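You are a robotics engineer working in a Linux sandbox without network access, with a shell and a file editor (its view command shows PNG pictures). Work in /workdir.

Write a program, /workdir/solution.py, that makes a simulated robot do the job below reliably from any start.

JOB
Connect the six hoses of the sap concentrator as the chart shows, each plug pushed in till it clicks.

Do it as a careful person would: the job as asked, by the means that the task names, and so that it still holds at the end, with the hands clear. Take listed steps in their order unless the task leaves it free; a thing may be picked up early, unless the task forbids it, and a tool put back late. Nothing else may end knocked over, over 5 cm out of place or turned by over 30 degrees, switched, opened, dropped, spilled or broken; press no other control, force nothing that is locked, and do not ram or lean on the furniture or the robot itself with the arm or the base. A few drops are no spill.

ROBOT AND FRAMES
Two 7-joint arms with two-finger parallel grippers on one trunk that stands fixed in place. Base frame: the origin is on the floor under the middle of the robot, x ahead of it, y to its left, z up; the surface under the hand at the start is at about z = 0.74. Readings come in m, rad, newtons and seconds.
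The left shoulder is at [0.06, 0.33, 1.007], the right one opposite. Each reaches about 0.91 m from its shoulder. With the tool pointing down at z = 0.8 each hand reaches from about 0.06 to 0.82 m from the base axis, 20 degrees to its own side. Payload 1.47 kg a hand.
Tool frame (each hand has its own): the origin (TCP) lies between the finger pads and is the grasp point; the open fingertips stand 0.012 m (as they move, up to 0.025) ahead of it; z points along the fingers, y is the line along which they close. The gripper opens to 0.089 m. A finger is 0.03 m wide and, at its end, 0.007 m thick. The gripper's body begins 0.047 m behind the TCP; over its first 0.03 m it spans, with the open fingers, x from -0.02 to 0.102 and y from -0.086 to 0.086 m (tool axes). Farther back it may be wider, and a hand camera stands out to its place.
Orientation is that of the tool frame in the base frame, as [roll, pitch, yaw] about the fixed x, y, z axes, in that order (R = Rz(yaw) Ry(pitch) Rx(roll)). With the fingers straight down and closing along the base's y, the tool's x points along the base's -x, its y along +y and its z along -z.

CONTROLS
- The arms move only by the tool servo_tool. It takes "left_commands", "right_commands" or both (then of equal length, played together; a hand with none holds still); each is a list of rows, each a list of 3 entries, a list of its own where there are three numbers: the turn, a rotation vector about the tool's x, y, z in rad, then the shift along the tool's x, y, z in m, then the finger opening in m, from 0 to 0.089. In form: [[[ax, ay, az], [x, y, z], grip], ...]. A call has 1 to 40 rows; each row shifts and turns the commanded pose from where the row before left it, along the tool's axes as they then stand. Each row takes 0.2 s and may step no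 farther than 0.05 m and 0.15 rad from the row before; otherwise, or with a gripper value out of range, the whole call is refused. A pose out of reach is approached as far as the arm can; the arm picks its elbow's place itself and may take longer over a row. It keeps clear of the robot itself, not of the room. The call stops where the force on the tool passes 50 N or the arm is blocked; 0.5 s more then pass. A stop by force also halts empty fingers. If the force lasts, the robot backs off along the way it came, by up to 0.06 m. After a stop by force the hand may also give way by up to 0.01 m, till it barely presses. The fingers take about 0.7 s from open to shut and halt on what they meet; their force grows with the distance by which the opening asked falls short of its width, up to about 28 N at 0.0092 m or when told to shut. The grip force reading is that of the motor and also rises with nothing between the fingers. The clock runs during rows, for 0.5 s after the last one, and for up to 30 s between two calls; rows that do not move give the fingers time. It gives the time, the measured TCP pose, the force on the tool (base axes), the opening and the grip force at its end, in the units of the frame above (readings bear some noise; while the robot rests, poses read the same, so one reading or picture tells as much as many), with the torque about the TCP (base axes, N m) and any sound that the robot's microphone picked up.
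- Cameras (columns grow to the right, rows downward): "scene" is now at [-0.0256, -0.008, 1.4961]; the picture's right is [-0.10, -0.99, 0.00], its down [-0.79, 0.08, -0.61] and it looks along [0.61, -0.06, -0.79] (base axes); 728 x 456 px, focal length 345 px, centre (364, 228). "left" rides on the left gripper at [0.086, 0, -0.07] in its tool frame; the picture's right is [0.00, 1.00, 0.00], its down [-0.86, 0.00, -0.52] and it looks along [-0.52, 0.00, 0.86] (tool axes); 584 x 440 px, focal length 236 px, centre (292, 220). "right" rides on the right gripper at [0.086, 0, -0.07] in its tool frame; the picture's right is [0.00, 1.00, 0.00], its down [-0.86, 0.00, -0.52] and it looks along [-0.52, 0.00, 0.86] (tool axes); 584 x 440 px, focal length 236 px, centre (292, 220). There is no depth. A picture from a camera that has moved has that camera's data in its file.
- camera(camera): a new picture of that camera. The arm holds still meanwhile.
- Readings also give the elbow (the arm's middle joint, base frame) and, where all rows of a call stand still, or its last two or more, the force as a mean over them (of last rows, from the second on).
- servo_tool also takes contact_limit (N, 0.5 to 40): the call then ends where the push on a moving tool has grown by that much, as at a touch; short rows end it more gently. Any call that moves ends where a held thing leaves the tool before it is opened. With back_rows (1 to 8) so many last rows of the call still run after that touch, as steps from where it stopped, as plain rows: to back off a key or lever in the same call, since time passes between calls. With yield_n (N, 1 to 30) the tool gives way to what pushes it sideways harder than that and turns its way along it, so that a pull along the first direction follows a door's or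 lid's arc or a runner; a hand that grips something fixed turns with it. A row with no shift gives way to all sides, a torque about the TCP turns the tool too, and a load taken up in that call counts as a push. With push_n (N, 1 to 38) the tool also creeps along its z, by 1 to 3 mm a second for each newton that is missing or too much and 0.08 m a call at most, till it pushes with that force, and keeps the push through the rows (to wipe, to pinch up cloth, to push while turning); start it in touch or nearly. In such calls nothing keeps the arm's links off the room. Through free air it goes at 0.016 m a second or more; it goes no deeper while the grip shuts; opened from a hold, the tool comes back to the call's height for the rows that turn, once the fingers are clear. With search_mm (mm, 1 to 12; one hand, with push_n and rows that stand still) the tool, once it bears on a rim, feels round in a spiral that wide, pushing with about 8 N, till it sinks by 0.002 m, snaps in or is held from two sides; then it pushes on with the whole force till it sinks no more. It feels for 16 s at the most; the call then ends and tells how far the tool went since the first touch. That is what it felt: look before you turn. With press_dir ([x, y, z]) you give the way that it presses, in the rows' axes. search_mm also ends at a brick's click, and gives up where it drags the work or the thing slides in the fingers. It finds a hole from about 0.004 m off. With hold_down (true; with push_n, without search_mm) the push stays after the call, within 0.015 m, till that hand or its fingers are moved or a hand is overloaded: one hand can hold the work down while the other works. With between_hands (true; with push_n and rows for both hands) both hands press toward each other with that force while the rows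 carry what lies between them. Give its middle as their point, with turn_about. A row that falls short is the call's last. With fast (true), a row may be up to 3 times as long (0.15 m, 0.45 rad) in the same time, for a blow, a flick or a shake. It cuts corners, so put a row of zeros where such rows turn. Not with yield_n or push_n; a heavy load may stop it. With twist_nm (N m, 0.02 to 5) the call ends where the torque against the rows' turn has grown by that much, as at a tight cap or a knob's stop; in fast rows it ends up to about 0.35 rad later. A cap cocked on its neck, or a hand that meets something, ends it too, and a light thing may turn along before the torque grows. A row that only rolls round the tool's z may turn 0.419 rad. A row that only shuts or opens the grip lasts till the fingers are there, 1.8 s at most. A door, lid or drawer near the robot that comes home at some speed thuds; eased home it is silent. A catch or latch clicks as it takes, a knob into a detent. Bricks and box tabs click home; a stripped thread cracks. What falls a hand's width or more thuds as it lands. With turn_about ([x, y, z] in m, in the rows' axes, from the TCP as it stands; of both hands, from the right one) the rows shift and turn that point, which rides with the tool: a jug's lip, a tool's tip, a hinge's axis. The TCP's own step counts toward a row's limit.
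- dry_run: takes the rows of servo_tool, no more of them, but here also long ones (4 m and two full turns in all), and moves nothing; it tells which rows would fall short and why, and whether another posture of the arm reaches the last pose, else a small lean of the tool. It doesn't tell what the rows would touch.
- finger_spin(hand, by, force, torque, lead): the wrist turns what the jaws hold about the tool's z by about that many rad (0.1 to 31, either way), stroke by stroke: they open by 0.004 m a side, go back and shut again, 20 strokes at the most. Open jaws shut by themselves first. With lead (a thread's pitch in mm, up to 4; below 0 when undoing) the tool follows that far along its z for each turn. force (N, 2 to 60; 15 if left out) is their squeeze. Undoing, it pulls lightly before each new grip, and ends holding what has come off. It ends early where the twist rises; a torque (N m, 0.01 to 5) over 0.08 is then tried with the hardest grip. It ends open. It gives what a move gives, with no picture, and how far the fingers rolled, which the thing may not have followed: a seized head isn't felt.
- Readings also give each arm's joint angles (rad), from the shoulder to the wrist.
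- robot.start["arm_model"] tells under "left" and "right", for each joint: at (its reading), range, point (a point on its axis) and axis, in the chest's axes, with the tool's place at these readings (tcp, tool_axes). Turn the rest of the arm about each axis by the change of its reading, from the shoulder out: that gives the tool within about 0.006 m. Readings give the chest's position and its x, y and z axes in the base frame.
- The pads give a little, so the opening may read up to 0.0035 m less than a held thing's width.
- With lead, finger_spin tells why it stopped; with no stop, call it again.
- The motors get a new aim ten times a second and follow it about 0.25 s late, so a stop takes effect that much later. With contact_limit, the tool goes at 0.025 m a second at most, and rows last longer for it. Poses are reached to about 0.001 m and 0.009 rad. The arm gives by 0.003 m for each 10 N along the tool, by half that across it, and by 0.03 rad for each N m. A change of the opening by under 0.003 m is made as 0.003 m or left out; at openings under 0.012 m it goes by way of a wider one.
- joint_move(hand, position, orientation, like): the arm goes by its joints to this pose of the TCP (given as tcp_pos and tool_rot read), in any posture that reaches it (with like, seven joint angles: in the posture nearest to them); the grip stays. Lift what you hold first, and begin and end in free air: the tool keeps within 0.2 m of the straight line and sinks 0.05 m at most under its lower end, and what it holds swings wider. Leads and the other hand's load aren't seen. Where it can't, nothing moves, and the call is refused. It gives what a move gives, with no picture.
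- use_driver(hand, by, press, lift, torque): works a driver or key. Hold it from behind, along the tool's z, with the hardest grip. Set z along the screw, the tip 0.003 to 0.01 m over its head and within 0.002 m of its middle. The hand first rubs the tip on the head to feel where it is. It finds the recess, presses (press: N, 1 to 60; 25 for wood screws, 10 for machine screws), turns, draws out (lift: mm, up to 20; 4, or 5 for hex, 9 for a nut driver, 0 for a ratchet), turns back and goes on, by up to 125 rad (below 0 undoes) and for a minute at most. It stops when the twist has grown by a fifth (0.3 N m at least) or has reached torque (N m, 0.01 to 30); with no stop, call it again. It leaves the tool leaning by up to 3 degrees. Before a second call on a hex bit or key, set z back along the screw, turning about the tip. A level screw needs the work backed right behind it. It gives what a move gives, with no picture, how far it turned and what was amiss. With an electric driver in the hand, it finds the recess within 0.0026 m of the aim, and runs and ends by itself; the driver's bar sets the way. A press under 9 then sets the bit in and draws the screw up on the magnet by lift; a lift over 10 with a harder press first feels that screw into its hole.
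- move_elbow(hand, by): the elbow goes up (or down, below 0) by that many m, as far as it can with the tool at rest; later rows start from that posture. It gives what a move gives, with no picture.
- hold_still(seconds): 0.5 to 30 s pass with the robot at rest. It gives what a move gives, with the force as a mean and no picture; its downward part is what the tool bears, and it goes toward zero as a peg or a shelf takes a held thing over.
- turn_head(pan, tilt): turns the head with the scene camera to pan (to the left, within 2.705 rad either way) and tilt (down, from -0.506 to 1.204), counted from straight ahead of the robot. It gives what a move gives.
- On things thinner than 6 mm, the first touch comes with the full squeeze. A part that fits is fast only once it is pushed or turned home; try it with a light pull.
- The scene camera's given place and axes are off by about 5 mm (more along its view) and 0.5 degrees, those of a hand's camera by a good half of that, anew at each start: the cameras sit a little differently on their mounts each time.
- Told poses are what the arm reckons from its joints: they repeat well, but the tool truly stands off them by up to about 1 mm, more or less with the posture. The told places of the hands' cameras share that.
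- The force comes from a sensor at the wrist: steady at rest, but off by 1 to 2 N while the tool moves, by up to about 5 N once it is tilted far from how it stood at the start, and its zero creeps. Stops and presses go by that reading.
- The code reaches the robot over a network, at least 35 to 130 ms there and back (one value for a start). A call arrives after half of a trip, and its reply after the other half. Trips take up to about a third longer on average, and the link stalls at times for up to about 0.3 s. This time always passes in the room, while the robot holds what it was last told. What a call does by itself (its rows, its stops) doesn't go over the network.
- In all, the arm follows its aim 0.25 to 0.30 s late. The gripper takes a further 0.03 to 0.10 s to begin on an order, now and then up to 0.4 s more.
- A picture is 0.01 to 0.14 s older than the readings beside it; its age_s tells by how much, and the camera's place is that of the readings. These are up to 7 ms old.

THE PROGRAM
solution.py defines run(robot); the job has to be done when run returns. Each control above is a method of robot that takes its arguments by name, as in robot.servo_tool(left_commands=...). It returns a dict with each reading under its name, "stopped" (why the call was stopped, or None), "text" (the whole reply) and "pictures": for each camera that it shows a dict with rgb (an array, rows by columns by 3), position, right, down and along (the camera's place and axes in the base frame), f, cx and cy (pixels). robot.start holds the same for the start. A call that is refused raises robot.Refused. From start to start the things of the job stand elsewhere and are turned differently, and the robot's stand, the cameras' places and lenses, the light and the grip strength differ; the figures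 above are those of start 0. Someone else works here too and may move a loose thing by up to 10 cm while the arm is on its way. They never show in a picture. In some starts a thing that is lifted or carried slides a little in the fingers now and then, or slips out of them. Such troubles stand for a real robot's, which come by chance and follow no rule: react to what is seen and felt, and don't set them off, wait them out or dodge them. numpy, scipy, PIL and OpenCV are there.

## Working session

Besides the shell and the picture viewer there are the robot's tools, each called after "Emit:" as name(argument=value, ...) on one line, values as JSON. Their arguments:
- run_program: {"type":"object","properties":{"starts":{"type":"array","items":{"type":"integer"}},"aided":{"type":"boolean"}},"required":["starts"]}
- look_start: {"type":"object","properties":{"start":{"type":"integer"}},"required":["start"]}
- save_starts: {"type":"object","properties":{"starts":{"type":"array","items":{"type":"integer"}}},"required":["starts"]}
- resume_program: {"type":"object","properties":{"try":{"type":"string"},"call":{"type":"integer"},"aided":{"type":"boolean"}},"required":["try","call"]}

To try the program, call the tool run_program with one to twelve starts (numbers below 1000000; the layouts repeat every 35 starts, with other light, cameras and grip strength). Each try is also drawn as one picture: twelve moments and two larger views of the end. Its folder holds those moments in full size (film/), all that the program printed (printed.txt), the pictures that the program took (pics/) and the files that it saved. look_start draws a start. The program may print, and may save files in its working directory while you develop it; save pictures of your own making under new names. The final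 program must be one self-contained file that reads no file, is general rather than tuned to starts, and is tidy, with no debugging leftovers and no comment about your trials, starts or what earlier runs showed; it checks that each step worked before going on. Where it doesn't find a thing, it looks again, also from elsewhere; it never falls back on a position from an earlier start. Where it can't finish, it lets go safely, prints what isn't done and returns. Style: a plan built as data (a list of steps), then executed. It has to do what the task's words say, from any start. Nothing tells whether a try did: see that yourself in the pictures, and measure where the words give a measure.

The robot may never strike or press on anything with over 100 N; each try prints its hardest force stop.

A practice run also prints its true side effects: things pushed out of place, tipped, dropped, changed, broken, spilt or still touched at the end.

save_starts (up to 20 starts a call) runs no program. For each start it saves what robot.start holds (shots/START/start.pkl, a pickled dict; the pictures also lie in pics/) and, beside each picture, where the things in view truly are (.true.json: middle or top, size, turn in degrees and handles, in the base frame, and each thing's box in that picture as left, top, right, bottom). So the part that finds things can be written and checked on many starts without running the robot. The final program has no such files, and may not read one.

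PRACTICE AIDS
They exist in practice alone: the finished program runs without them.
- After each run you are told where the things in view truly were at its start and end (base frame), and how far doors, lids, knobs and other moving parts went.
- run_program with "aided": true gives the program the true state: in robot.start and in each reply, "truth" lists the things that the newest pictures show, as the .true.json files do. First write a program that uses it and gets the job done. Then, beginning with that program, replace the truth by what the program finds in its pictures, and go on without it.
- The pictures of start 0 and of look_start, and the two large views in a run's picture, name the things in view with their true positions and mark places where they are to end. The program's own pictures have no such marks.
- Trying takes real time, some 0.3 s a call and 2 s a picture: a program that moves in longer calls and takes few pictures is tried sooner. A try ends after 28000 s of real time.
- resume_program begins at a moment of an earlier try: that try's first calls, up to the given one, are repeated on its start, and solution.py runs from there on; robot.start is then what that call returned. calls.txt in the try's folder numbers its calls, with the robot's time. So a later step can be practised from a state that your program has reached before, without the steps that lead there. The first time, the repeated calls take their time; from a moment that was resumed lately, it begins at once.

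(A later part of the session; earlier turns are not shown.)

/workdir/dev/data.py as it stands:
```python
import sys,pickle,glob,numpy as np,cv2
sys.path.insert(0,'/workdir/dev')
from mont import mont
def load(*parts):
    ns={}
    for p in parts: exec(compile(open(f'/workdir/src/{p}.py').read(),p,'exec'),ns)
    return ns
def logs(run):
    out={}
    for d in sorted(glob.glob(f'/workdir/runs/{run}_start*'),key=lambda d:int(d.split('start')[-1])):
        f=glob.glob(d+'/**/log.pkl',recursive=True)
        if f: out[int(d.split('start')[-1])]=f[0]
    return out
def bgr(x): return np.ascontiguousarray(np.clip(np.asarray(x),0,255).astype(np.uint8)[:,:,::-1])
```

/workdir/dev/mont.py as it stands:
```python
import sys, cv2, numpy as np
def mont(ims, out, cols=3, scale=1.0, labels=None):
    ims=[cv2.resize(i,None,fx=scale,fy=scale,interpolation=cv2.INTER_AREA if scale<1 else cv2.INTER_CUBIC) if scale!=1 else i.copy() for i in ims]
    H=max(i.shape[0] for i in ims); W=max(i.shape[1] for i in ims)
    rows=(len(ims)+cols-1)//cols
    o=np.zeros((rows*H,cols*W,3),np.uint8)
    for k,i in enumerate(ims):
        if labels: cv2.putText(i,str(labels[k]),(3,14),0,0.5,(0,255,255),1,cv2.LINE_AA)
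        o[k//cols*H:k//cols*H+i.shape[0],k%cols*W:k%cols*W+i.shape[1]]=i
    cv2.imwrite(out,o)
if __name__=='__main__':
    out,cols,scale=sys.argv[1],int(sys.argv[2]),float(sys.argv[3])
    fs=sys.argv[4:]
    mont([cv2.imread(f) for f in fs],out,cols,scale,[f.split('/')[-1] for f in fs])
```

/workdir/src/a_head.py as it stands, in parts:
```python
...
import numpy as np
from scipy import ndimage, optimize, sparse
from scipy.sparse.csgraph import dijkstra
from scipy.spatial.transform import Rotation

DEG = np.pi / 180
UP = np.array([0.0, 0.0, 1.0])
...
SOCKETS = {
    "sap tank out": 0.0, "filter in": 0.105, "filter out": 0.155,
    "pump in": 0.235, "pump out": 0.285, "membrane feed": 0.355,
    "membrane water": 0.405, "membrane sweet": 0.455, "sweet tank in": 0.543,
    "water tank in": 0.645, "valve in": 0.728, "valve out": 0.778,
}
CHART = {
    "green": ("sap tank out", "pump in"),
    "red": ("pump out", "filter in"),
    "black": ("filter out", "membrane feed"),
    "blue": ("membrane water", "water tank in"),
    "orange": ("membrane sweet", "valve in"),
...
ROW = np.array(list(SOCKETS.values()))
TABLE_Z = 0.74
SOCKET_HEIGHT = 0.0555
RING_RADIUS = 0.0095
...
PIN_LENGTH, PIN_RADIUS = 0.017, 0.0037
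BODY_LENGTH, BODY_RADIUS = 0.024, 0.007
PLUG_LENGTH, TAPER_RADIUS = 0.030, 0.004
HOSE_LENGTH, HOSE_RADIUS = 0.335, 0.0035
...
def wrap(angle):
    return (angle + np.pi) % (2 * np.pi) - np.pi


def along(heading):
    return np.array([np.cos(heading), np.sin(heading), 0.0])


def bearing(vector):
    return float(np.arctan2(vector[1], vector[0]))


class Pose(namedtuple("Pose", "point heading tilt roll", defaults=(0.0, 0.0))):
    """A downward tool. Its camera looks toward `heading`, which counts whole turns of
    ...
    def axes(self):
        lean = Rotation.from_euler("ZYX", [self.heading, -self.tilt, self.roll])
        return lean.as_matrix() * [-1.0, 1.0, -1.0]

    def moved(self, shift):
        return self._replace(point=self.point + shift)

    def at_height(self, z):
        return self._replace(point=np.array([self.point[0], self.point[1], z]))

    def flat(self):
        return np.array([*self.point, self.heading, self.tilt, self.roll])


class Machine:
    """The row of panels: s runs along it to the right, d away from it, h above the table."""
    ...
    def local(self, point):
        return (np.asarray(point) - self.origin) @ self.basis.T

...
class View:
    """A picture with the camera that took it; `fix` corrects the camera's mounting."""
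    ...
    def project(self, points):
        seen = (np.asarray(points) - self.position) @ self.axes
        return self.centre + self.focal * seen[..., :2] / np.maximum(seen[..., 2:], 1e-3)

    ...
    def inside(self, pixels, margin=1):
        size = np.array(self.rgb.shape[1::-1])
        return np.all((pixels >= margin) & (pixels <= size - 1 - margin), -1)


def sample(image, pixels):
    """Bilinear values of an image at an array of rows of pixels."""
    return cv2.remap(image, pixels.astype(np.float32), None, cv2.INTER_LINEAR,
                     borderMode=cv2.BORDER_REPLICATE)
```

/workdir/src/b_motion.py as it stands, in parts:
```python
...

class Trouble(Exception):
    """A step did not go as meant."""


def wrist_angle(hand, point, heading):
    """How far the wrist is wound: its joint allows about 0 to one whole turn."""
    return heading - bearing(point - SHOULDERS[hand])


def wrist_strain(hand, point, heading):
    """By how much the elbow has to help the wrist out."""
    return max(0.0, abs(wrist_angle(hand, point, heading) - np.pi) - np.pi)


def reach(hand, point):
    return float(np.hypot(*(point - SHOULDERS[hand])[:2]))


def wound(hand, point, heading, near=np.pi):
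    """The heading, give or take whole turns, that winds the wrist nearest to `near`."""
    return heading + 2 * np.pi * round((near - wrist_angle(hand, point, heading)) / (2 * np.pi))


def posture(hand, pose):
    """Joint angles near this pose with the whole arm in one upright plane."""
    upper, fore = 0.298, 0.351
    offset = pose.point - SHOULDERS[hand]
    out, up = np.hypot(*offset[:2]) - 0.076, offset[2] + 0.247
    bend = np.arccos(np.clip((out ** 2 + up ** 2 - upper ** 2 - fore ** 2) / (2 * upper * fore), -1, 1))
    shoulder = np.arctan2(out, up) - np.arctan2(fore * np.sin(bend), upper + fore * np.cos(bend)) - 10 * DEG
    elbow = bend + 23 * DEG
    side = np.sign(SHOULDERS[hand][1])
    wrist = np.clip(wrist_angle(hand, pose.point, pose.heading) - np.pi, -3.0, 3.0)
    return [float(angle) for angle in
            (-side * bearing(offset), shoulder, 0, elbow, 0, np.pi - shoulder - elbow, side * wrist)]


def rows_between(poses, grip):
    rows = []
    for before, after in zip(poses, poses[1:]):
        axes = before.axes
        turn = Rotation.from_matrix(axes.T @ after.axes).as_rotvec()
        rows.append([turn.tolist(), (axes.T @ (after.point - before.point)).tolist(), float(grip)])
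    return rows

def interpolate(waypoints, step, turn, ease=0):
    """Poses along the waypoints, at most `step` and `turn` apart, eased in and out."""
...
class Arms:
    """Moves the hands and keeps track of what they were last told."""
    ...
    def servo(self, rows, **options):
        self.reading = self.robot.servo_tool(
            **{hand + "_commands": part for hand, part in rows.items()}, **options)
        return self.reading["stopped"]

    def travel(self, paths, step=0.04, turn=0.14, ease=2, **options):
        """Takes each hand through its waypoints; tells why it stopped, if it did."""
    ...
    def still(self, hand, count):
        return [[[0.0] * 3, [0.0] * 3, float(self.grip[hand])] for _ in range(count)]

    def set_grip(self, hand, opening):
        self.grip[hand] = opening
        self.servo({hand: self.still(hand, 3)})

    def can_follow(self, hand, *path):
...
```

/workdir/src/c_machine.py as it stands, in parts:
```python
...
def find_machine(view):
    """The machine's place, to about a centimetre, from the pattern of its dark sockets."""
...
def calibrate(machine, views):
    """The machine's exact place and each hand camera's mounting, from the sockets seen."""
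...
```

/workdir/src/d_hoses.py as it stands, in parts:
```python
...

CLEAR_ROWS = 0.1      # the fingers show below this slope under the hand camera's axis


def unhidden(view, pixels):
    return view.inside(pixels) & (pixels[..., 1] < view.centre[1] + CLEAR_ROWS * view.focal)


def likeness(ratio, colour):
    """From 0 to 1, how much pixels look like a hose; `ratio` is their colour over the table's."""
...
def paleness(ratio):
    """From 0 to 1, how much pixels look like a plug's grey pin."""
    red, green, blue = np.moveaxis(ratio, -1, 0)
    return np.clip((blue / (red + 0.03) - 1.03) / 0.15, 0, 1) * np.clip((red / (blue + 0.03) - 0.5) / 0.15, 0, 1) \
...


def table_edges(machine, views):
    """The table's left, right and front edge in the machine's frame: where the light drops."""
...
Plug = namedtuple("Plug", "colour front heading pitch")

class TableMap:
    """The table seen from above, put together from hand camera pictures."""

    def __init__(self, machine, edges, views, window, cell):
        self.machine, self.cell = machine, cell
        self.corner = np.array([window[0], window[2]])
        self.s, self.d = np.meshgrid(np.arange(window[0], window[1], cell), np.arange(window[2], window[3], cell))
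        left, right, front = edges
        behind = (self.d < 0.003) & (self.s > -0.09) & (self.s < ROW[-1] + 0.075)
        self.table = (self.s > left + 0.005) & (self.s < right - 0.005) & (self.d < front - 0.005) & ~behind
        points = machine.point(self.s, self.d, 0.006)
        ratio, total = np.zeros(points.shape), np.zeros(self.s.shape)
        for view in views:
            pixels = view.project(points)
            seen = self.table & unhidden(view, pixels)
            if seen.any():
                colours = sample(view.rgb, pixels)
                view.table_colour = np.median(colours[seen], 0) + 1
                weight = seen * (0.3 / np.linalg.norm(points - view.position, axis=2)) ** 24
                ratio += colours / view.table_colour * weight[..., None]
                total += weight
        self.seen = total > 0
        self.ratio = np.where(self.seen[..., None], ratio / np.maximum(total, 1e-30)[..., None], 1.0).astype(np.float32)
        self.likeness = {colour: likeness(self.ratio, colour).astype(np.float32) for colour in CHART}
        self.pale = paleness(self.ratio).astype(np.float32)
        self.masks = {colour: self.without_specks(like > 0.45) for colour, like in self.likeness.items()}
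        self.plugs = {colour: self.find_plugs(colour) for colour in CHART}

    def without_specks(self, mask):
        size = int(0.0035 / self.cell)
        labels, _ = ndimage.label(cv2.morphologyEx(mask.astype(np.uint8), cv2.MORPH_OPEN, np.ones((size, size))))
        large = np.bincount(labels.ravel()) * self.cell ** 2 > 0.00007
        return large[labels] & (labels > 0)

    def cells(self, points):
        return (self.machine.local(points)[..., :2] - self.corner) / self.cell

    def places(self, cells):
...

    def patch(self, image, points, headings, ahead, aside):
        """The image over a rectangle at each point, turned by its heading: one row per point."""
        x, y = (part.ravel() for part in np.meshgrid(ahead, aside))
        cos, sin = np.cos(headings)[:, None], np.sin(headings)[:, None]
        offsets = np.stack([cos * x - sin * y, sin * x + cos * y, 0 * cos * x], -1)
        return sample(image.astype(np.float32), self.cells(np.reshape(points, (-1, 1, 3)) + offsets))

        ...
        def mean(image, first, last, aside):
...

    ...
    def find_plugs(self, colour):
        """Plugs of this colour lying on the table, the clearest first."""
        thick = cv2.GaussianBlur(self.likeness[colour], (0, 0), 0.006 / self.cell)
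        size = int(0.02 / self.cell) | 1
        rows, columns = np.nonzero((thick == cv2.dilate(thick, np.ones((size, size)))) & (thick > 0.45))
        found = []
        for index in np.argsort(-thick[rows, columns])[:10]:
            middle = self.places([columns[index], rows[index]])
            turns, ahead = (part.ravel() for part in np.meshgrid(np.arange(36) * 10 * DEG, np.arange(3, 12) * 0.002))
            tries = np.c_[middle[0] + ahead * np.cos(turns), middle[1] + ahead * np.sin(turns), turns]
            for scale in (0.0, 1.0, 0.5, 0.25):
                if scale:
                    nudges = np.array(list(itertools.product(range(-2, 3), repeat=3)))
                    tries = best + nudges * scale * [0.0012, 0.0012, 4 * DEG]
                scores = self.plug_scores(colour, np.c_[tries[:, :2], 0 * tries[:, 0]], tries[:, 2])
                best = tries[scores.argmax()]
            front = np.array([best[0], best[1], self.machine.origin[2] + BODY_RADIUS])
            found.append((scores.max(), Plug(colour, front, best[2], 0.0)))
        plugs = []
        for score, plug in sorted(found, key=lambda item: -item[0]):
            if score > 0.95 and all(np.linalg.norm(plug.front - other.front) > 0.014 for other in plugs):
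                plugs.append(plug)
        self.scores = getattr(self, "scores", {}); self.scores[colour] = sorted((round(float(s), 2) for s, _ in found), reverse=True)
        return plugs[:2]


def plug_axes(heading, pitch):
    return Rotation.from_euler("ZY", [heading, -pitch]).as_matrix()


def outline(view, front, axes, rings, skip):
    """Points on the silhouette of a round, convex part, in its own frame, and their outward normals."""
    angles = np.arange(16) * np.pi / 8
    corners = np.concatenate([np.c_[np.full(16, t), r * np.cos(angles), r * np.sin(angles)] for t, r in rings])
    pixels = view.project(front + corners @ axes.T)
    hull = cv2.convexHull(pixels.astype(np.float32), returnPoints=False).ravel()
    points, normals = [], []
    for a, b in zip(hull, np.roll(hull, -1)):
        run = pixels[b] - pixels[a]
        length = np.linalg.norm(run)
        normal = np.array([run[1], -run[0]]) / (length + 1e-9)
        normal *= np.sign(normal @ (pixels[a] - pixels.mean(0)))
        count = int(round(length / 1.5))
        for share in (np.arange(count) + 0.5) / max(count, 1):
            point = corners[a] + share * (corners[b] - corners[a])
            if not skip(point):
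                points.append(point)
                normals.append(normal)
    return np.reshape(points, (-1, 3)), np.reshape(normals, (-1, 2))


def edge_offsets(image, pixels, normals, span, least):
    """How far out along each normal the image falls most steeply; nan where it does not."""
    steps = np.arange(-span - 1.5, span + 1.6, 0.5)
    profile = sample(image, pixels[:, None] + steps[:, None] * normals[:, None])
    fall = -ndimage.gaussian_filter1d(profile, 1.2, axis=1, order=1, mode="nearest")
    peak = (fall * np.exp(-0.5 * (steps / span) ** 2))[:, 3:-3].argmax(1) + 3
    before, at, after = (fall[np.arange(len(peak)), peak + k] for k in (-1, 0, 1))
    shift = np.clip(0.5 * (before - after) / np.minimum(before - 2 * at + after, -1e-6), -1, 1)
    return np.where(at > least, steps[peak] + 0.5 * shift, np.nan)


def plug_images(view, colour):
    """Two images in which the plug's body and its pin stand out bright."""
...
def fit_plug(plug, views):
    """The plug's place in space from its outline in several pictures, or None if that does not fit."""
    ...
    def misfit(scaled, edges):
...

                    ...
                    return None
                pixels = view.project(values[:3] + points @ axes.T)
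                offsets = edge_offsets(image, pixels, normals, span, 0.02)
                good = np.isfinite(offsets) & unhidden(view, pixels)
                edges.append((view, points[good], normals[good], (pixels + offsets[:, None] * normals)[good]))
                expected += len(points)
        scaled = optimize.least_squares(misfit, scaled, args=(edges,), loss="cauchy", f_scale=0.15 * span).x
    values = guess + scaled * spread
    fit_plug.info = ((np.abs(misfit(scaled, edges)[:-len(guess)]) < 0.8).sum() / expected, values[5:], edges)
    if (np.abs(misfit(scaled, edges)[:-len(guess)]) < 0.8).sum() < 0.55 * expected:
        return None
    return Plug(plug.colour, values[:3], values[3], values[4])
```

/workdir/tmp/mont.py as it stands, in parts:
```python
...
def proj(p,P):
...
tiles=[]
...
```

View /workdir/tmp/m0.png

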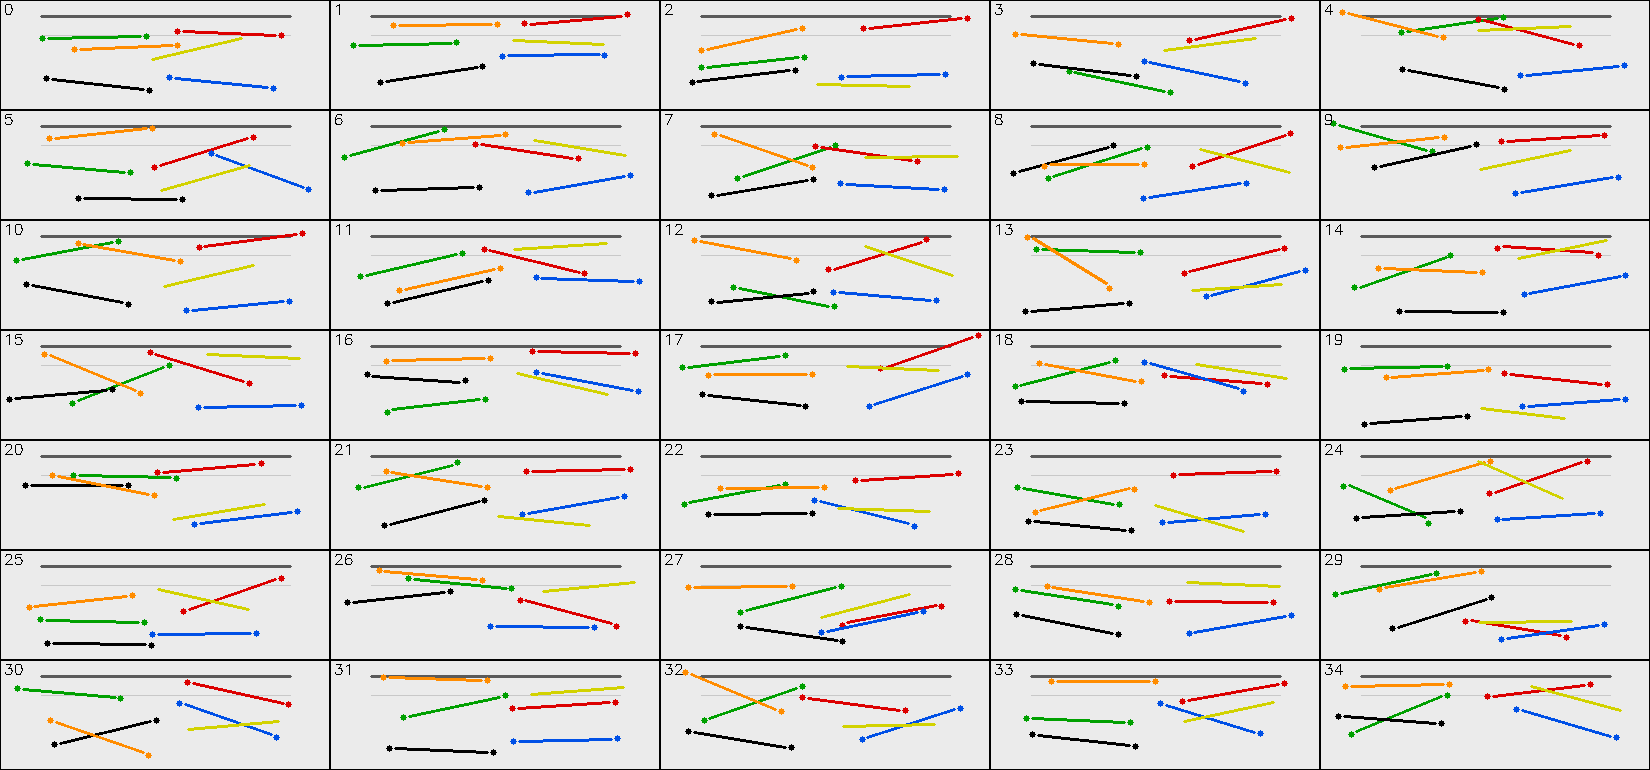

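```bash
cd /workdir; python - <<'E'
s=open('src/d_hoses.py').read()
a=s.index('class TableMap:'); b=s.index('    def cells(self, points):')
s=s[:a]+'''class TableMap:
    """The table seen from above, put together from hand camera pictures."""

    def __init__(self, machine, edges, views, window, cell):
        self.machine, self.cell = machine, cell
        self.corner = np.array([window[0], window[2]])
        s, d = np.meshgrid(np.arange(window[0], window[1], cell), np.arange(window[2], window[3], cell))
        left, right, front = edges
        behind = (d < 0.003) & (s > MACHINE_ENDS[0]) & (s < MACHINE_ENDS[1])
        table = (s > left + 0.005) & (s < right - 0.005) & (d < front - 0.005) & ~behind
        points = machine.point(s, d, 0.005)
        ratio, total = np.zeros(points.shape), np.zeros(s.shape)
        for view in views:
            pixels = view.project(points)
            seen = table & unhidden(view, pixels)
            if seen.any():
                colours = sample(view.rgb, pixels)
                view.table_colour = np.median(colours[seen], 0) + 1
                weight = seen * (0.3 / np.linalg.norm(points - view.position, axis=2)) ** 24
                ratio += colours / view.table_colour * weight[..., None]
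                total += weight
        ratio = np.where(total[..., None] > 0, ratio / np.maximum(total, 1e-30)[..., None], 1.0).astype(np.float32)
        self.pale = paleness(ratio)
        self.likeness = {colour: likeness(ratio, colour).astype(np.float32) for colour in CHART}
        self.plugs = {colour: self.find_plugs(colour) for colour in CHART}
        self.paths = {colour: self.find_path(colour) for colour in CHART}
        self.masks = {colour: self.find_mask(colour) for colour in CHART}
        self.gaps = {}

'''+s[b:]
s=s.replace('''        return sample(image.astype(np.float32), self.cells(np.reshape(points, (-1, 1, 3)) + offsets))''','''        return sample(image, self.cells(np.reshape(points, (-1, 1, 3)) + offsets))''')
s=s.replace('''        self.scores = getattr(self, "scores", {}); self.scores[colour] = sorted((round(float(s), 2) for s, _ in found), reverse=True)
        return plugs[:2]
''','''        return plugs[:2]

    def follow(self, ridge, point, heading, length):
        """Points along a hose from here on, across short gaps where others cover it."""
        turns = np.linspace(-0.6, 0.6, 25)
        path, lost = [], 0
        while len(path) * PATH_STEP < length and lost * PATH_STEP < 0.05:
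            rays = self.patch(ridge, point, heading + turns, np.linspace(0.003, 0.024, 8), [0.0])
            scores = rays @ np.linspace(1.5, 0.5, 8) / 8 - 0.3 * turns ** 2
            if scores.max() > 0.05:
                heading += turns[scores.argmax()]
            point = point + PATH_STEP * along(heading)
            path.append(point)
            lost = 0 if self.value(ridge, point) > 0.15 else lost + 1
        return path[:len(path) - lost]

    def find_path(self, colour):
        """Points along the hose of this colour, from one of its plugs if any shows."""
        narrow, wide = (cv2.GaussianBlur(self.likeness[colour], (0, 0), width / self.cell) for width in (0.002, 0.008))
        ridge = np.clip(1.6 * narrow - 1.3 * wide, 0, 1)
        paths = [self.follow(ridge, plug.front - PLUG_LENGTH * along(plug.heading), plug.heading + np.pi, HOSE_LENGTH)
                 for plug in self.plugs[colour]]
        if len(paths) == 2 and max(map(len, paths)) * PATH_STEP < 0.9 * HOSE_LENGTH:
            paths = [paths[0] + paths[1][::-1]]
        if not paths:
            line = cv2.GaussianBlur(ridge, (0, 0), 0.01 / self.cell) * ridge
            point = self.places(cv2.minMaxLoc(line)[3])
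            headings = np.arange(18) * 10 * DEG
            heading = headings[self.patch(ridge, point, headings, np.linspace(-0.02, 0.02, 9), [0.0]).sum(1).argmax()]
            back, forth = (self.follow(ridge, point, heading + turn, HOSE_LENGTH) for turn in (np.pi, 0.0))
            paths = [back[::-1] + [point] + forth]
        return np.reshape(max(paths, key=len), (-1, 3)) * [1, 1, 0] + UP * (self.machine.origin[2] + HOSE_RADIUS)

    def find_mask(self, colour):
        """The cells that this hose covers. Black counts only along its path, since shadows are dark too."""
        mask = np.zeros(self.pale.shape, np.uint8)
        for point in self.paths[colour]:
            cv2.circle(mask, np.rint(self.cells(point)).astype(int), round(HOSE_RADIUS / self.cell), 1, -1)
        for plug in self.plugs[colour]:
            ends = [plug.front + ahead * along(plug.heading) for ahead in (0.011, -0.023)]
            cv2.line(mask, *np.rint(self.cells(ends)).astype(int), 1, round(2 * BODY_RADIUS / self.cell))
        if colour != "black":
            core = np.ones((round(0.004 / self.cell),) * 2)
            mask |= cv2.morphologyEx((self.likeness[colour] > 0.5).astype(np.uint8), cv2.MORPH_OPEN, core)
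        return mask > 0

    def value(self, image, points):
        return sample(image, self.cells(np.reshape(points, (1, -1, 3))))[0]

    def gap(self, colour):
        """An image of the distance to the nearest hose of another colour."""
        if colour not in self.gaps:
            others = np.any([mask for other, mask in self.masks.items() if other != colour], 0)
            self.gaps[colour] = cv2.distanceTransform((~others).astype(np.uint8), cv2.DIST_L2, 5) * self.cell
        return self.gaps[colour]

    def lies_on(self, upper, lower):
        path = self.paths[lower]
        return len(path) > 0 and bool(np.any(self.value(self.likeness[upper], path)
                                             > 0.5 + self.value(self.likeness[lower], path)))
''')
s=s.replace('''    fit_plug.info = ((np.abs(misfit(scaled, edges)[:-len(guess)]) < 0.8).sum() / expected, values[5:], edges)
''','')
s=s.replace('''CLEAR_ROWS = 0.1      # the fingers show below this slope under the hand camera's axis
''','''CLEAR_ROWS = 0.1      # the fingers show below this slope under the hand camera's axis
PATH_STEP = 0.005
''')
s=s.replace('''            front = np.array([best[0], best[1], self.machine.origin[2] + BODY_RADIUS])
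''','''            front = np.array([best[0], best[1], self.machine.origin[2] + BODY_RADIUS]) - 0.001 * along(best[2])
''')
open('src/d_hoses.py','w').write(s)
s=open('src/a_head.py').read()
s=s.replace('''SOCKET_HEIGHT = 0.0555''','''MACHINE_ENDS = (-0.085, 0.85)
SOCKET_HEIGHT = 0.0555''').replace('''from scipy import ndimage, optimize, sparse
from scipy.sparse.csgraph import dijkstra
''','''from scipy import ndimage, optimize
''')
open('src/a_head.py','w').write(s)
E
cat > dev/draw.py <<'E'
import numpy as np,cv2
C={'green':(0,255,0),'red':(80,80,255),'black':(255,0,255),'blue':(255,200,0),'orange':(0,200,255),'yellow':(0,255,255)}
def draw(g,T,views,scale=1.0):
    M=T.machine; H,W=T.pale.shape
    cells=np.stack(np.meshgrid(np.arange(W),np.arange(H)),-1); P=T.places(cells)+[0,0,0.005]
    im=np.zeros((H,W,3)); tot=np.zeros((H,W))
    for v in views:
        px=v.project(P); w=v.inside(px)*(0.3/np.linalg.norm(P-v.position,axis=2))**24*(1e-9+g['unhidden'](v,px))
        im+=g['sample'](v.rgb,px)/v.table_colour*140*w[...,None]; tot+=w
    im=np.ascontiguousarray(np.clip(im/np.maximum(tot,1e-60)[...,None],0,255).astype(np.uint8)[:,:,::-1])
    im=cv2.resize(im,None,fx=scale,fy=scale); q=lambda p:tuple(int(x) for x in np.rint(T.cells(p)*scale))
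    for c in C:
        for p in T.paths[c][::2]: cv2.circle(im,q(p),1,C[c] if c=='black' else (255,255,255),-1)
        for p in T.plugs[c]: cv2.circle(im,q(p.front),int(0.012/T.cell*scale),C[c],1); cv2.line(im,q(p.front+0.012*g['along'](p.heading)),q(p.front+0.03*g['along'](p.heading)),C[c],1)
    return im,q
E
cat > tmp/o6.py <<'E'
import sys,time; sys.path.insert(0,'dev')
from data import *
from draw import draw
np.set_printoptions(precision=3,suppress=True,linewidth=200)
g=load('a_head','b_motion','c_machine','d_hoses'); globals().update(g)
cal=pickle.load(open('tmp/cal011.pkl','rb')); ims=[];lab=[]
for st,f in logs('011').items():
    L=pickle.load(open(f,'rb')); M=Machine(*cal[st][0])
    V=[View(l['pic'],l['cam'],cal[st][1][l['cam']]) for l in L if l['tag']=='survey']
    E=table_edges(M,V); t=time.time()
    T=TableMap(M,E,V,(E[0],E[1],-0.06,E[2]),0.001)
    print(st,np.array(E),'%.1fs'%(time.time()-t),[(c[:3],len(T.plugs[c]),len(T.paths[c])) for c in CHART],[(a[:3],b[:3]) for a in CHART for b in CHART if a!=b and T.lies_on(a,b)])
    ims.append(draw(g,T,V,0.66)[0]); lab.append(str(st))
mont(ims,'tmp/m0.png',2)
E
python tmp/o6.py
```

```text
0 [-0.222  0.972  0.31 ] 0.9s [('gre', 2, 67), ('red', 2, 67), ('bla', 2, 67), ('blu', 2, 67), ('ora', 2, 67), ('yel', 2, 67)] [('ora', 'red')]
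1 [-0.222  0.971  0.31 ] 0.8s [('gre', 2, 67), ('red', 1, 51), ('bla', 2, 67), ('blu', 2, 67), ('ora', 2, 67), ('yel', 2, 67)] []
4 [-0.223  0.971  0.309] 0.8s [('gre', 2, 67), ('red', 2, 67), ('bla', 2, 67), ('blu', 2, 67), ('ora', 1, 20), ('yel', 2, 67)] [('red', 'gre'), ('ora', 'red'), ('yel', 'red')]
6 [-0.223  0.97   0.309] 0.8s [('gre', 2, 67), ('red', 2, 67), ('bla', 2, 67), ('blu', 2, 67), ('ora', 2, 67), ('yel', 2, 67)] []
9 [-0.224  0.971  0.31 ] 0.8s [('gre', 1, 63), ('red', 2, 67), ('bla', 2, 67), ('blu', 2, 67), ('ora', 2, 67), ('yel', 2, 67)] [('gre', 'ora')]
12 [-0.221  0.972  0.31 ] 0.7s [('gre', 2, 67), ('red', 2, 67), ('bla', 2, 67), ('blu', 2, 67), ('ora', 2, 67), ('yel', 2, 67)] [('bla', 'gre'), ('ora', 'red'), ('ora', 'yel')]
16 [-0.221  0.973  0.31 ] 0.8s [('gre', 2, 67), ('red', 2, 67), ('bla', 2, 67), ('blu', 2, 67), ('ora', 2, 67), ('yel', 2, 67)] [('gre', 'bla'), ('bla', 'gre')]
17 [-0.221  0.972  0.31 ] 0.7s [('gre', 2, 67), ('red', 1, 46), ('bla', 2, 67), ('blu', 2, 67), ('ora', 2, 67), ('yel', 2, 67)] []
26 [-0.222  0.973  0.31 ] 0.8s [('gre', 2, 67), ('red', 2, 67), ('bla', 2, 67), ('blu', 2, 67), ('ora', 2, 67), ('yel', 2, 67)] []
31 [-0.221  0.974  0.31 ] 0.8s [('gre', 2, 67), ('red', 2, 67), ('bla', 2, 67), ('blu', 2, 67), ('ora', 2, 67), ('yel', 2, 67)] []
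33 [-0.221  0.972  0.309] 0.9s [('gre', 2, 67), ('red', 2, 67), ('bla', 2, 67), ('blu', 2, 67), ('ora', 2, 67), ('yel', 2, 67)] [('yel', 'blu')]
34 [-0.221  0.972  0.31 ] 1.0s [('gre', 2, 67), ('red', 2, 67), ('bla', 2, 67), ('blu', 2, 67), ('ora', 2, 67), ('yel', 2, 67)] [('gre', 'bla'), ('ora', 'red'), ('yel', 'red')]
```

View /workdir/tmp/m0.png

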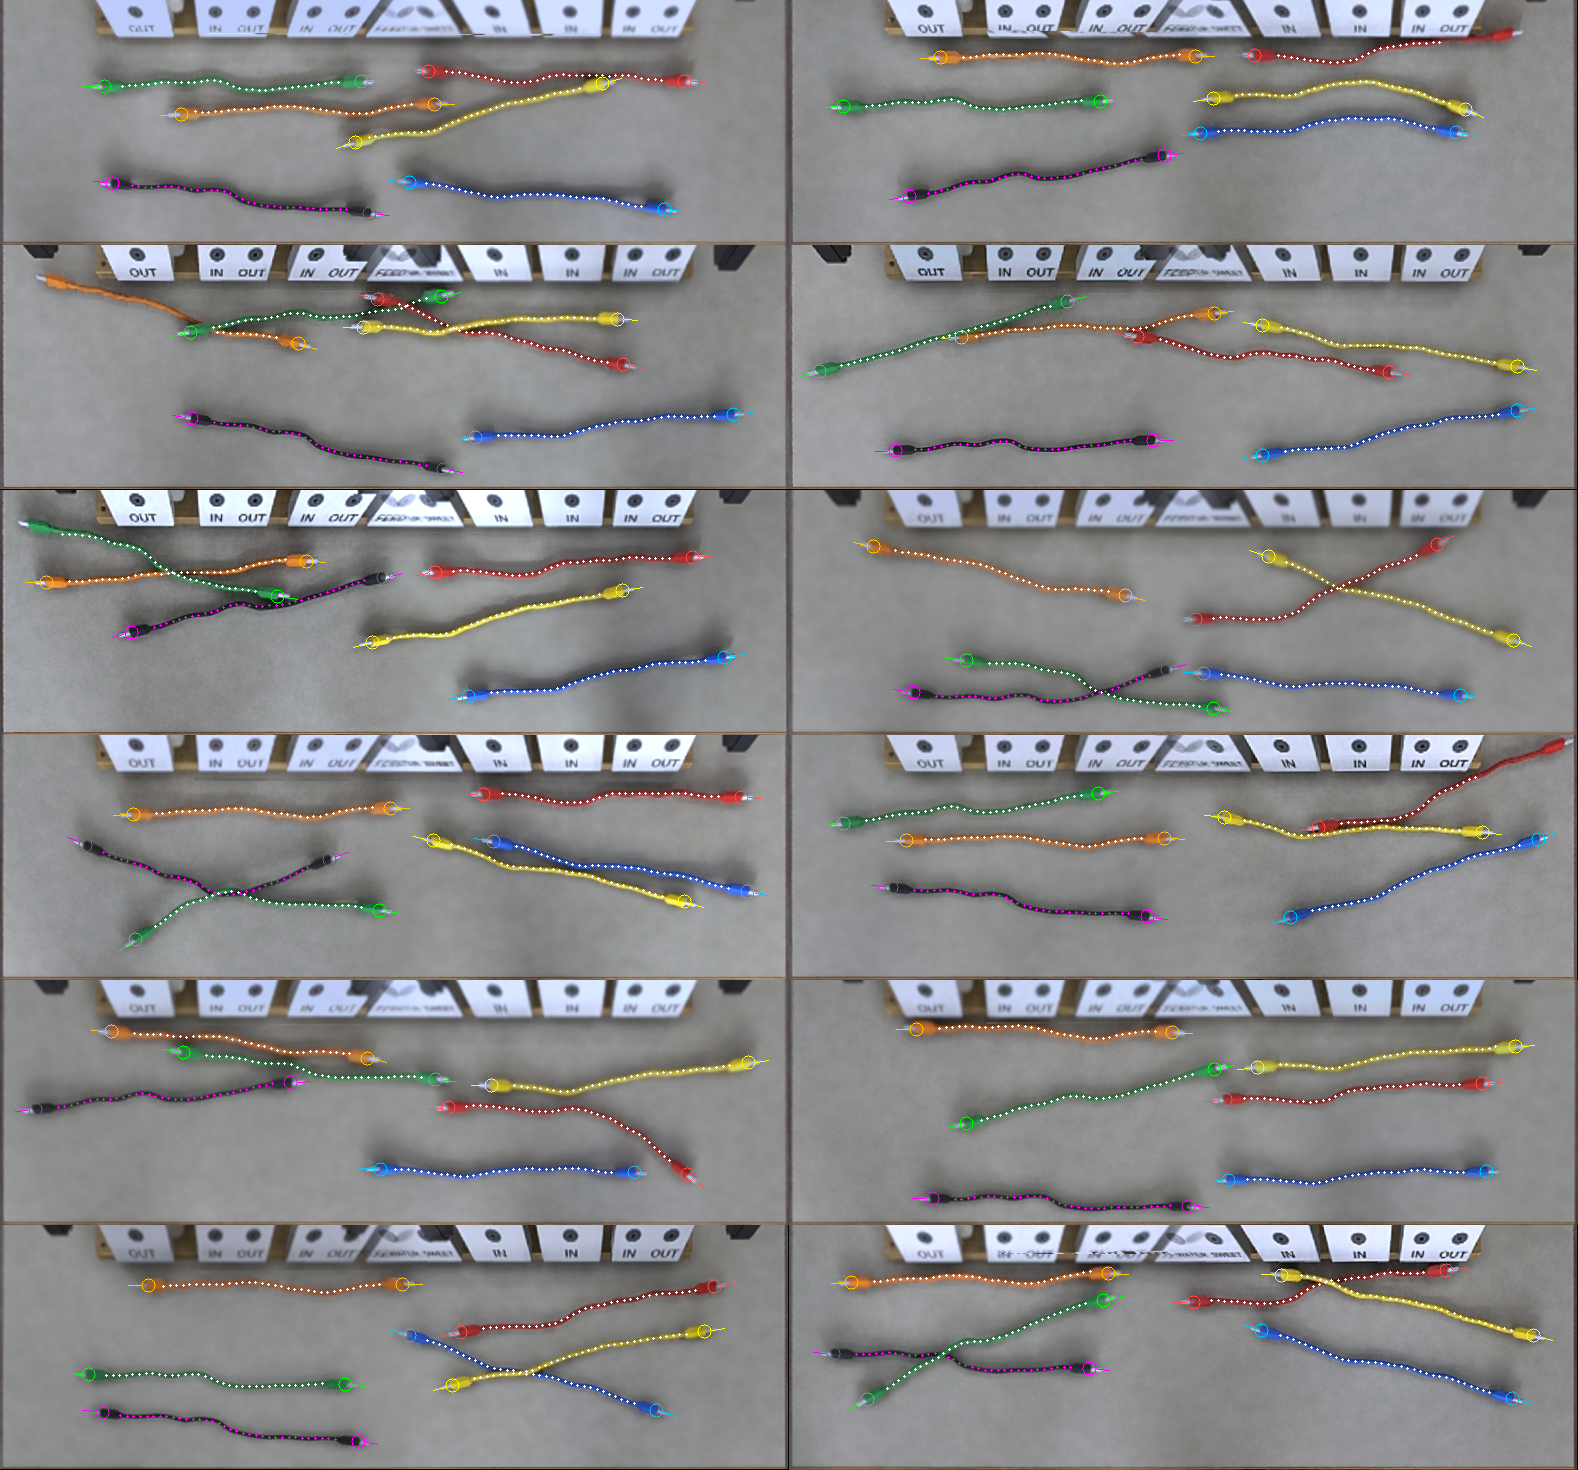

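```bash
cd /workdir; python - <<'E'
s=open('src/d_hoses.py').read()
a=s.index('    def lies_on(self'); b=s.index('def plug_axes')
s=s[:a]+'''    def lies_on(self, upper, lower):
        path = self.paths[lower]
        if len(path) == 0:
            return False
        covered = self.value(self.likeness[upper], path) > 0.5 + self.value(self.likeness[lower], path)
        return bool(np.any(covered & (self.value(self.masks[upper].astype(np.float32), path) > 0.5)))

    def clearance(self, colour, point, heading, length, width):
        """How far other hoses keep from a rectangle round this point."""
        return float(self.patch(self.gap(colour), point, [heading], np.linspace(-length, length, 9) / 2,
                                np.linspace(-width, width, 9) / 2).min())

    def stretch_near(self, colour, point, heading):
        """The middle line of the hose close to where it is expected, or None."""
        aside, turns = (part.ravel() for part in np.meshgrid(np.arange(-20, 21) * 0.0005, np.arange(-8, 9) * 3 * DEG))
        points = point + np.outer(aside, along(heading + np.pi / 2))
        core, flanks = (self.patch(self.likeness[colour], points, heading + turns, np.linspace(-0.015, 0.015, 9), lines)
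                        .mean(1) for lines in ([-0.0025, 0.0, 0.0025], [-0.006, 0.006]))
        best = np.argmax(core - flanks)
        return (points[best], heading + turns[best]) if (core - flanks)[best] > 0.3 else None


'''+s[b:]
s+='''

def shows_plug(view, machine, socket, colour):
    """Whether a plug of this colour sticks out of the socket."""
    s, d = np.meshgrid(SOCKETS[socket] + np.linspace(-0.003, 0.003, 3), np.linspace(0.01, 0.026, 7))
    pixels = view.project(machine.point(s, d, SOCKET_HEIGHT))
    return likeness(sample(view.rgb, pixels) / view.table_colour, colour).mean() > 0.45
'''
open('src/d_hoses.py','w').write(s)
s=open('src/a_head.py').read()
s=s.replace('MACHINE_ENDS = (-0.085, 0.85)','MACHINE_ENDS = (-0.082, 0.84)')
open('src/a_head.py','w').write(s)
s=open('src/b_motion.py').read()
a=s.index('def wrist_angle'); b=s.index('def posture')
s=s[:a]+'''def wrist_angle(hand, point, heading):
    """How far the wrist is wound: its joint allows nearly 0 to one whole turn."""
    return heading - bearing(point - SHOULDERS[hand])


def wound(hand, point, heading, near=np.pi):
    """The heading, give or take whole turns, that winds the wrist nearest to `near`."""
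    return heading + 2 * np.pi * round((near - wrist_angle(hand, point, heading)) / (2 * np.pi))


def windings(hand, pose):
    """The pose with each winding of the wrist that the elbow can help it into."""
    heading = wound(hand, pose.point, pose.heading)
    headings = [heading + turn for turn in (0.0, -2 * np.pi, 2 * np.pi)]
    return [pose._replace(heading=heading) for heading in headings
            if abs(wrist_angle(hand, pose.point, heading) - np.pi) < WRIST_RANGE + ELBOW_HELP]


def relaxed(hand, pose):
    """The pose turned just so far that the wrist is clear of its stops."""
    angle = wrist_angle(hand, pose.point, pose.heading)
    return pose._replace(heading=pose.heading - angle + np.clip(angle, 10 * DEG, 350 * DEG))


def arm_span(hand, pose):
    """The distance from the shoulder to the wrist."""
    x, y, z = pose.point - 0.247 * pose.axes[:, 2] - SHOULDERS[hand]
    return float(np.hypot(np.hypot(x, y) - 0.076, z))


def effort(hand, pose):
    """0 for a pose well within the arm's range, 1 at its limit."""
    span = arm_span(hand, pose)
    strain = abs(wrist_angle(hand, pose.point, pose.heading) - np.pi) - WRIST_RANGE
    across = -np.sign(SHOULDERS[hand][1]) * bearing(pose.point - SHOULDERS[hand])
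    return max(0.0, (span - 0.52) / 0.12, (0.22 - span) / 0.1, strain / ELBOW_HELP, (across - 45 * DEG) / (35 * DEG))


def leaning(hand, pose):
    """The pose with the fingers leaning outward where the arm would not reach otherwise."""
    lean = np.clip((arm_span(hand, pose) - 0.59) / 0.2, 0.0, 25 * DEG)
    angle = wrist_angle(hand, pose.point, pose.heading)
    return pose._replace(tilt=pose.tilt + lean * np.cos(angle), roll=pose.roll - lean * np.sin(angle))


'''+s[b:]
s=s.replace('''class Trouble(Exception):''','''WRIST_RANGE, ELBOW_HELP = 175 * DEG, 22 * DEG


class Trouble(Exception):''')
open('src/b_motion.py','w').write(s)
s=open('src/a_head.py').read()
s=s.replace('''        lean = Rotation.from_euler("ZYX", [self.heading, -self.tilt, self.roll])
        return lean.as_matrix() * [-1.0, 1.0, -1.0]
''','''        (ch, ct, cr), (sh, st, sr) = np.cos(self[1:]), np.sin(self[1:])
        ahead, left = np.array([ch * ct, sh * ct, st]), np.array([-sh, ch, 0.0])
        down = np.array([ch * st, sh * st, -ct])
        return np.array([-ahead, cr * left - sr * down, cr * down + sr * left]).T
''')
open('src/a_head.py','w').write(s)
E
cat > src/e_moves.py <<'E'


# ---------------------------------------------------------------- choosing the moves

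GRIP_TILT = 5 * DEG         # keeps the wrist off the tanks while a plug goes in
GRIP_BACK = 0.0215          # from the front of a plug's body back to the TCP
FINGER_LENGTH = 0.0255      # from the TCP to the tips of nearly shut fingers
PLUG_OPENING, HOSE_OPENING = 0.022, 0.016
CARRY_HEIGHT, HANG_HEIGHT = 0.105, 0.39
TAIL_BACK, TAIL_DROP = 0.14, 0.32       # where the far end hangs under a lifted plug

# `plug` is None for a grip on the hose itself; `overhang` reaches to the front of the plug's body.
Grip = namedtuple("Grip", "colour hand pose overhang plug")
Move = namedtuple("Move", "cost grip route socket")


def grip_opening(grip):
    return HOSE_OPENING if grip.plug is None else PLUG_OPENING


def tip_corners(opening):
    return np.array([[x, y * (0.007 + opening / 2), FINGER_LENGTH] for x in (-0.015, 0.015) for y in (-1, 1)])


def standing(machine, pose, opening):
    """The pose at the height where the fingertips touch the table."""
    return pose.at_height(machine.origin[2] - (tip_corners(opening) @ pose.axes[2]).min())


def plug_grasp(machine, plug):
    pose = Pose(plug.front - GRIP_BACK * along(plug.heading), plug.heading, GRIP_TILT + plug.pitch)
    return standing(machine, pose, PLUG_OPENING)


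def room(machine, pose, opening, filled=()):
    """The hand's least distance from the machine and the plugs in the `filled` sockets."""
    side = 0.053 + opening / 2
    shape = [(-0.02, side, -0.038), (0.02, side, -0.038), (-0.02, 0.0, -0.047), (0.065, 0.02, -0.065),
             (0.11, 0.02, -0.06), (-0.035, 0.045, -0.15), (0.04, 0.045, -0.15)]
    corners = np.concatenate([tip_corners(opening), shape, np.multiply(shape, [1, -1, 1])])
    s, d, h = machine.local(pose.point + corners @ pose.axes.T).T
    front = np.select([h > 0.26, h > 0.115], [-0.15, -0.018], 0.0)
    for socket in filled:
        front[(np.abs(s - SOCKETS[socket]) < 0.03) & (h < 0.08)] = PLUG_LENGTH
    return float(np.max([d - front, MACHINE_ENDS[0] - s, s - MACHINE_ENDS[1]], axis=0).min())


def passable(machine, hand, waypoints, opening=PLUG_OPENING):
    """The way from the first waypoint to the last, bent to stay within reach and off the machine."""
    route = []
    for pose in interpolate(waypoints, 0.06, 0.45)[1:-1]:
        pose = leaning(hand, pose)
        while room(machine, pose, opening) < 0.004:
            pose = pose.moved(-0.005 * machine.inward)
        route.append(pose)
    return route + [waypoints[-1]]


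def gate(machine, socket):
    """Where a plug waits, above and in front of its socket."""
    return Pose(machine.point(SOCKETS[socket], 0.058, CARRY_HEIGHT), machine.heading, GRIP_TILT)


def bend(machine, socket, pose):
    """By how much a hose from this socket has curved to the right when it passes through the pose."""
    chord = bearing(pose.point - machine.socket(socket))
    return wrap(chord - machine.heading - np.pi) + wrap(pose.heading - chord)


def closing_gate(machine, grasp, first, second):
    """The gate of the second socket, wound so that the hose ends in a plain bow without a twist."""
    side = np.sign(SOCKETS[second] - SOCKETS[first])
    return gate(machine, second)._replace(heading=grasp.heading + side * np.pi - bend(machine, first, grasp))


def bow_waypoints(machine, grasp, first, second, end):
    """Swings the second plug round the first one's socket."""
    side = np.sign(SOCKETS[second] - SOCKETS[first])
    start = grasp.at_height(end.point[2])
    corner = end._replace(heading=end.heading - side * 40 * DEG).moved(
        -side * 0.035 * machine.right - 0.045 * machine.inward)
    s, d, _ = (machine.local([start.point, corner.point]) - [SOCKETS[first], PLUG_LENGTH, 0.0]).T
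    radii, angles, headings = (np.linspace(*pair, 6)[1:-1] for pair in
                               (np.hypot(s, d), np.arctan2(s, d), (start.heading, corner.heading)))
    points = machine.point(SOCKETS[first] + radii * np.sin(angles),
                           np.clip(PLUG_LENGTH + radii * np.cos(angles), 0.1, 0.26), CARRY_HEIGHT)
    return [start, *(Pose(point, heading, GRIP_TILT) for point, heading in zip(points, headings)), corner, end]


def hanging_waypoints(machine, grasp, tail, end):
    """Lifts the whole hose clear, sets its far plug down as `tail` and lays it toward the gate."""
    heading = end.heading + wrap(tail.heading + np.pi - end.heading)
    tip = (tail.front + PIN_LENGTH * along(tail.heading)) - UP * BODY_RADIUS
    s = np.clip(machine.local(grasp.point)[0], -0.05, ROW[-1] + 0.05)
    laying = [Pose(tip + ahead * along(heading) + UP * height, heading, GRIP_TILT)
              for ahead, height in ((TAIL_BACK, HANG_HEIGHT), (TAIL_BACK, TAIL_DROP), (0.24, 0.24))]
    turned = end.moved(0.035 * UP - 0.025 * machine.inward)
    return [grasp.moved(0.08 * UP), Pose(machine.point(s, 0.18, HANG_HEIGHT), grasp.heading, GRIP_TILT),
            *laying, turned, end]


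class Chooser:
    """Weighs the moves that one survey of the table allows."""

    def __init__(self, machine, edges, table, seated, setbacks):
        self.machine, self.edges, self.table = machine, edges, table
        self.seated, self.setbacks = seated, setbacks

    def anchor(self, colour):
        """The hose's sockets as (filled, empty) if just one of them is filled."""
        first, second = sorted(CHART[colour], key=lambda socket: socket not in self.seated)
        return (first, second) if first in self.seated and second not in self.seated else None

    def edge_distance(self, point):
        s, d, _ = self.machine.local(point)
        return min(s - self.edges[0], self.edges[1] - s, self.edges[2] - d)

    def setback(self, colour, hand, point):
        """Makes what has gone wrong before less attractive."""
        return sum((1.5 if hand == tried else 0.7) for failed, tried, place in self.setbacks
                   if failed == colour and np.linalg.norm((place - point)[:2]) < 0.015)

    def grip_cost(self, grip):
        pose, opening = grip.pose, grip_opening(grip)
        clearance = self.table.clearance(grip.colour, pose.point, pose.heading, 0.032, opening + 0.014)
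        if (clearance < 0.0005 or self.edge_distance(pose.point) < 0.005
                or room(self.machine, pose, opening, self.seated) < 0.005):
            return np.inf
        return (strain_cost(grip.hand, [pose]) + max(0.0, 1 - clearance / 0.008)
                + self.setback(grip.colour, grip.hand, pose.point))

    def usable(self, colour, places):
        """(cost, grip) for each way to take hold at these (pose, overhang, plug)."""
        grips = [Grip(colour, hand, wound_pose, overhang, plug) for pose, overhang, plug in places
                 for hand in SHOULDERS for wound_pose in windings(hand, pose)]
        return [(cost, grip) for cost, grip in ((self.grip_cost(grip), grip) for grip in grips) if np.isfinite(cost)]

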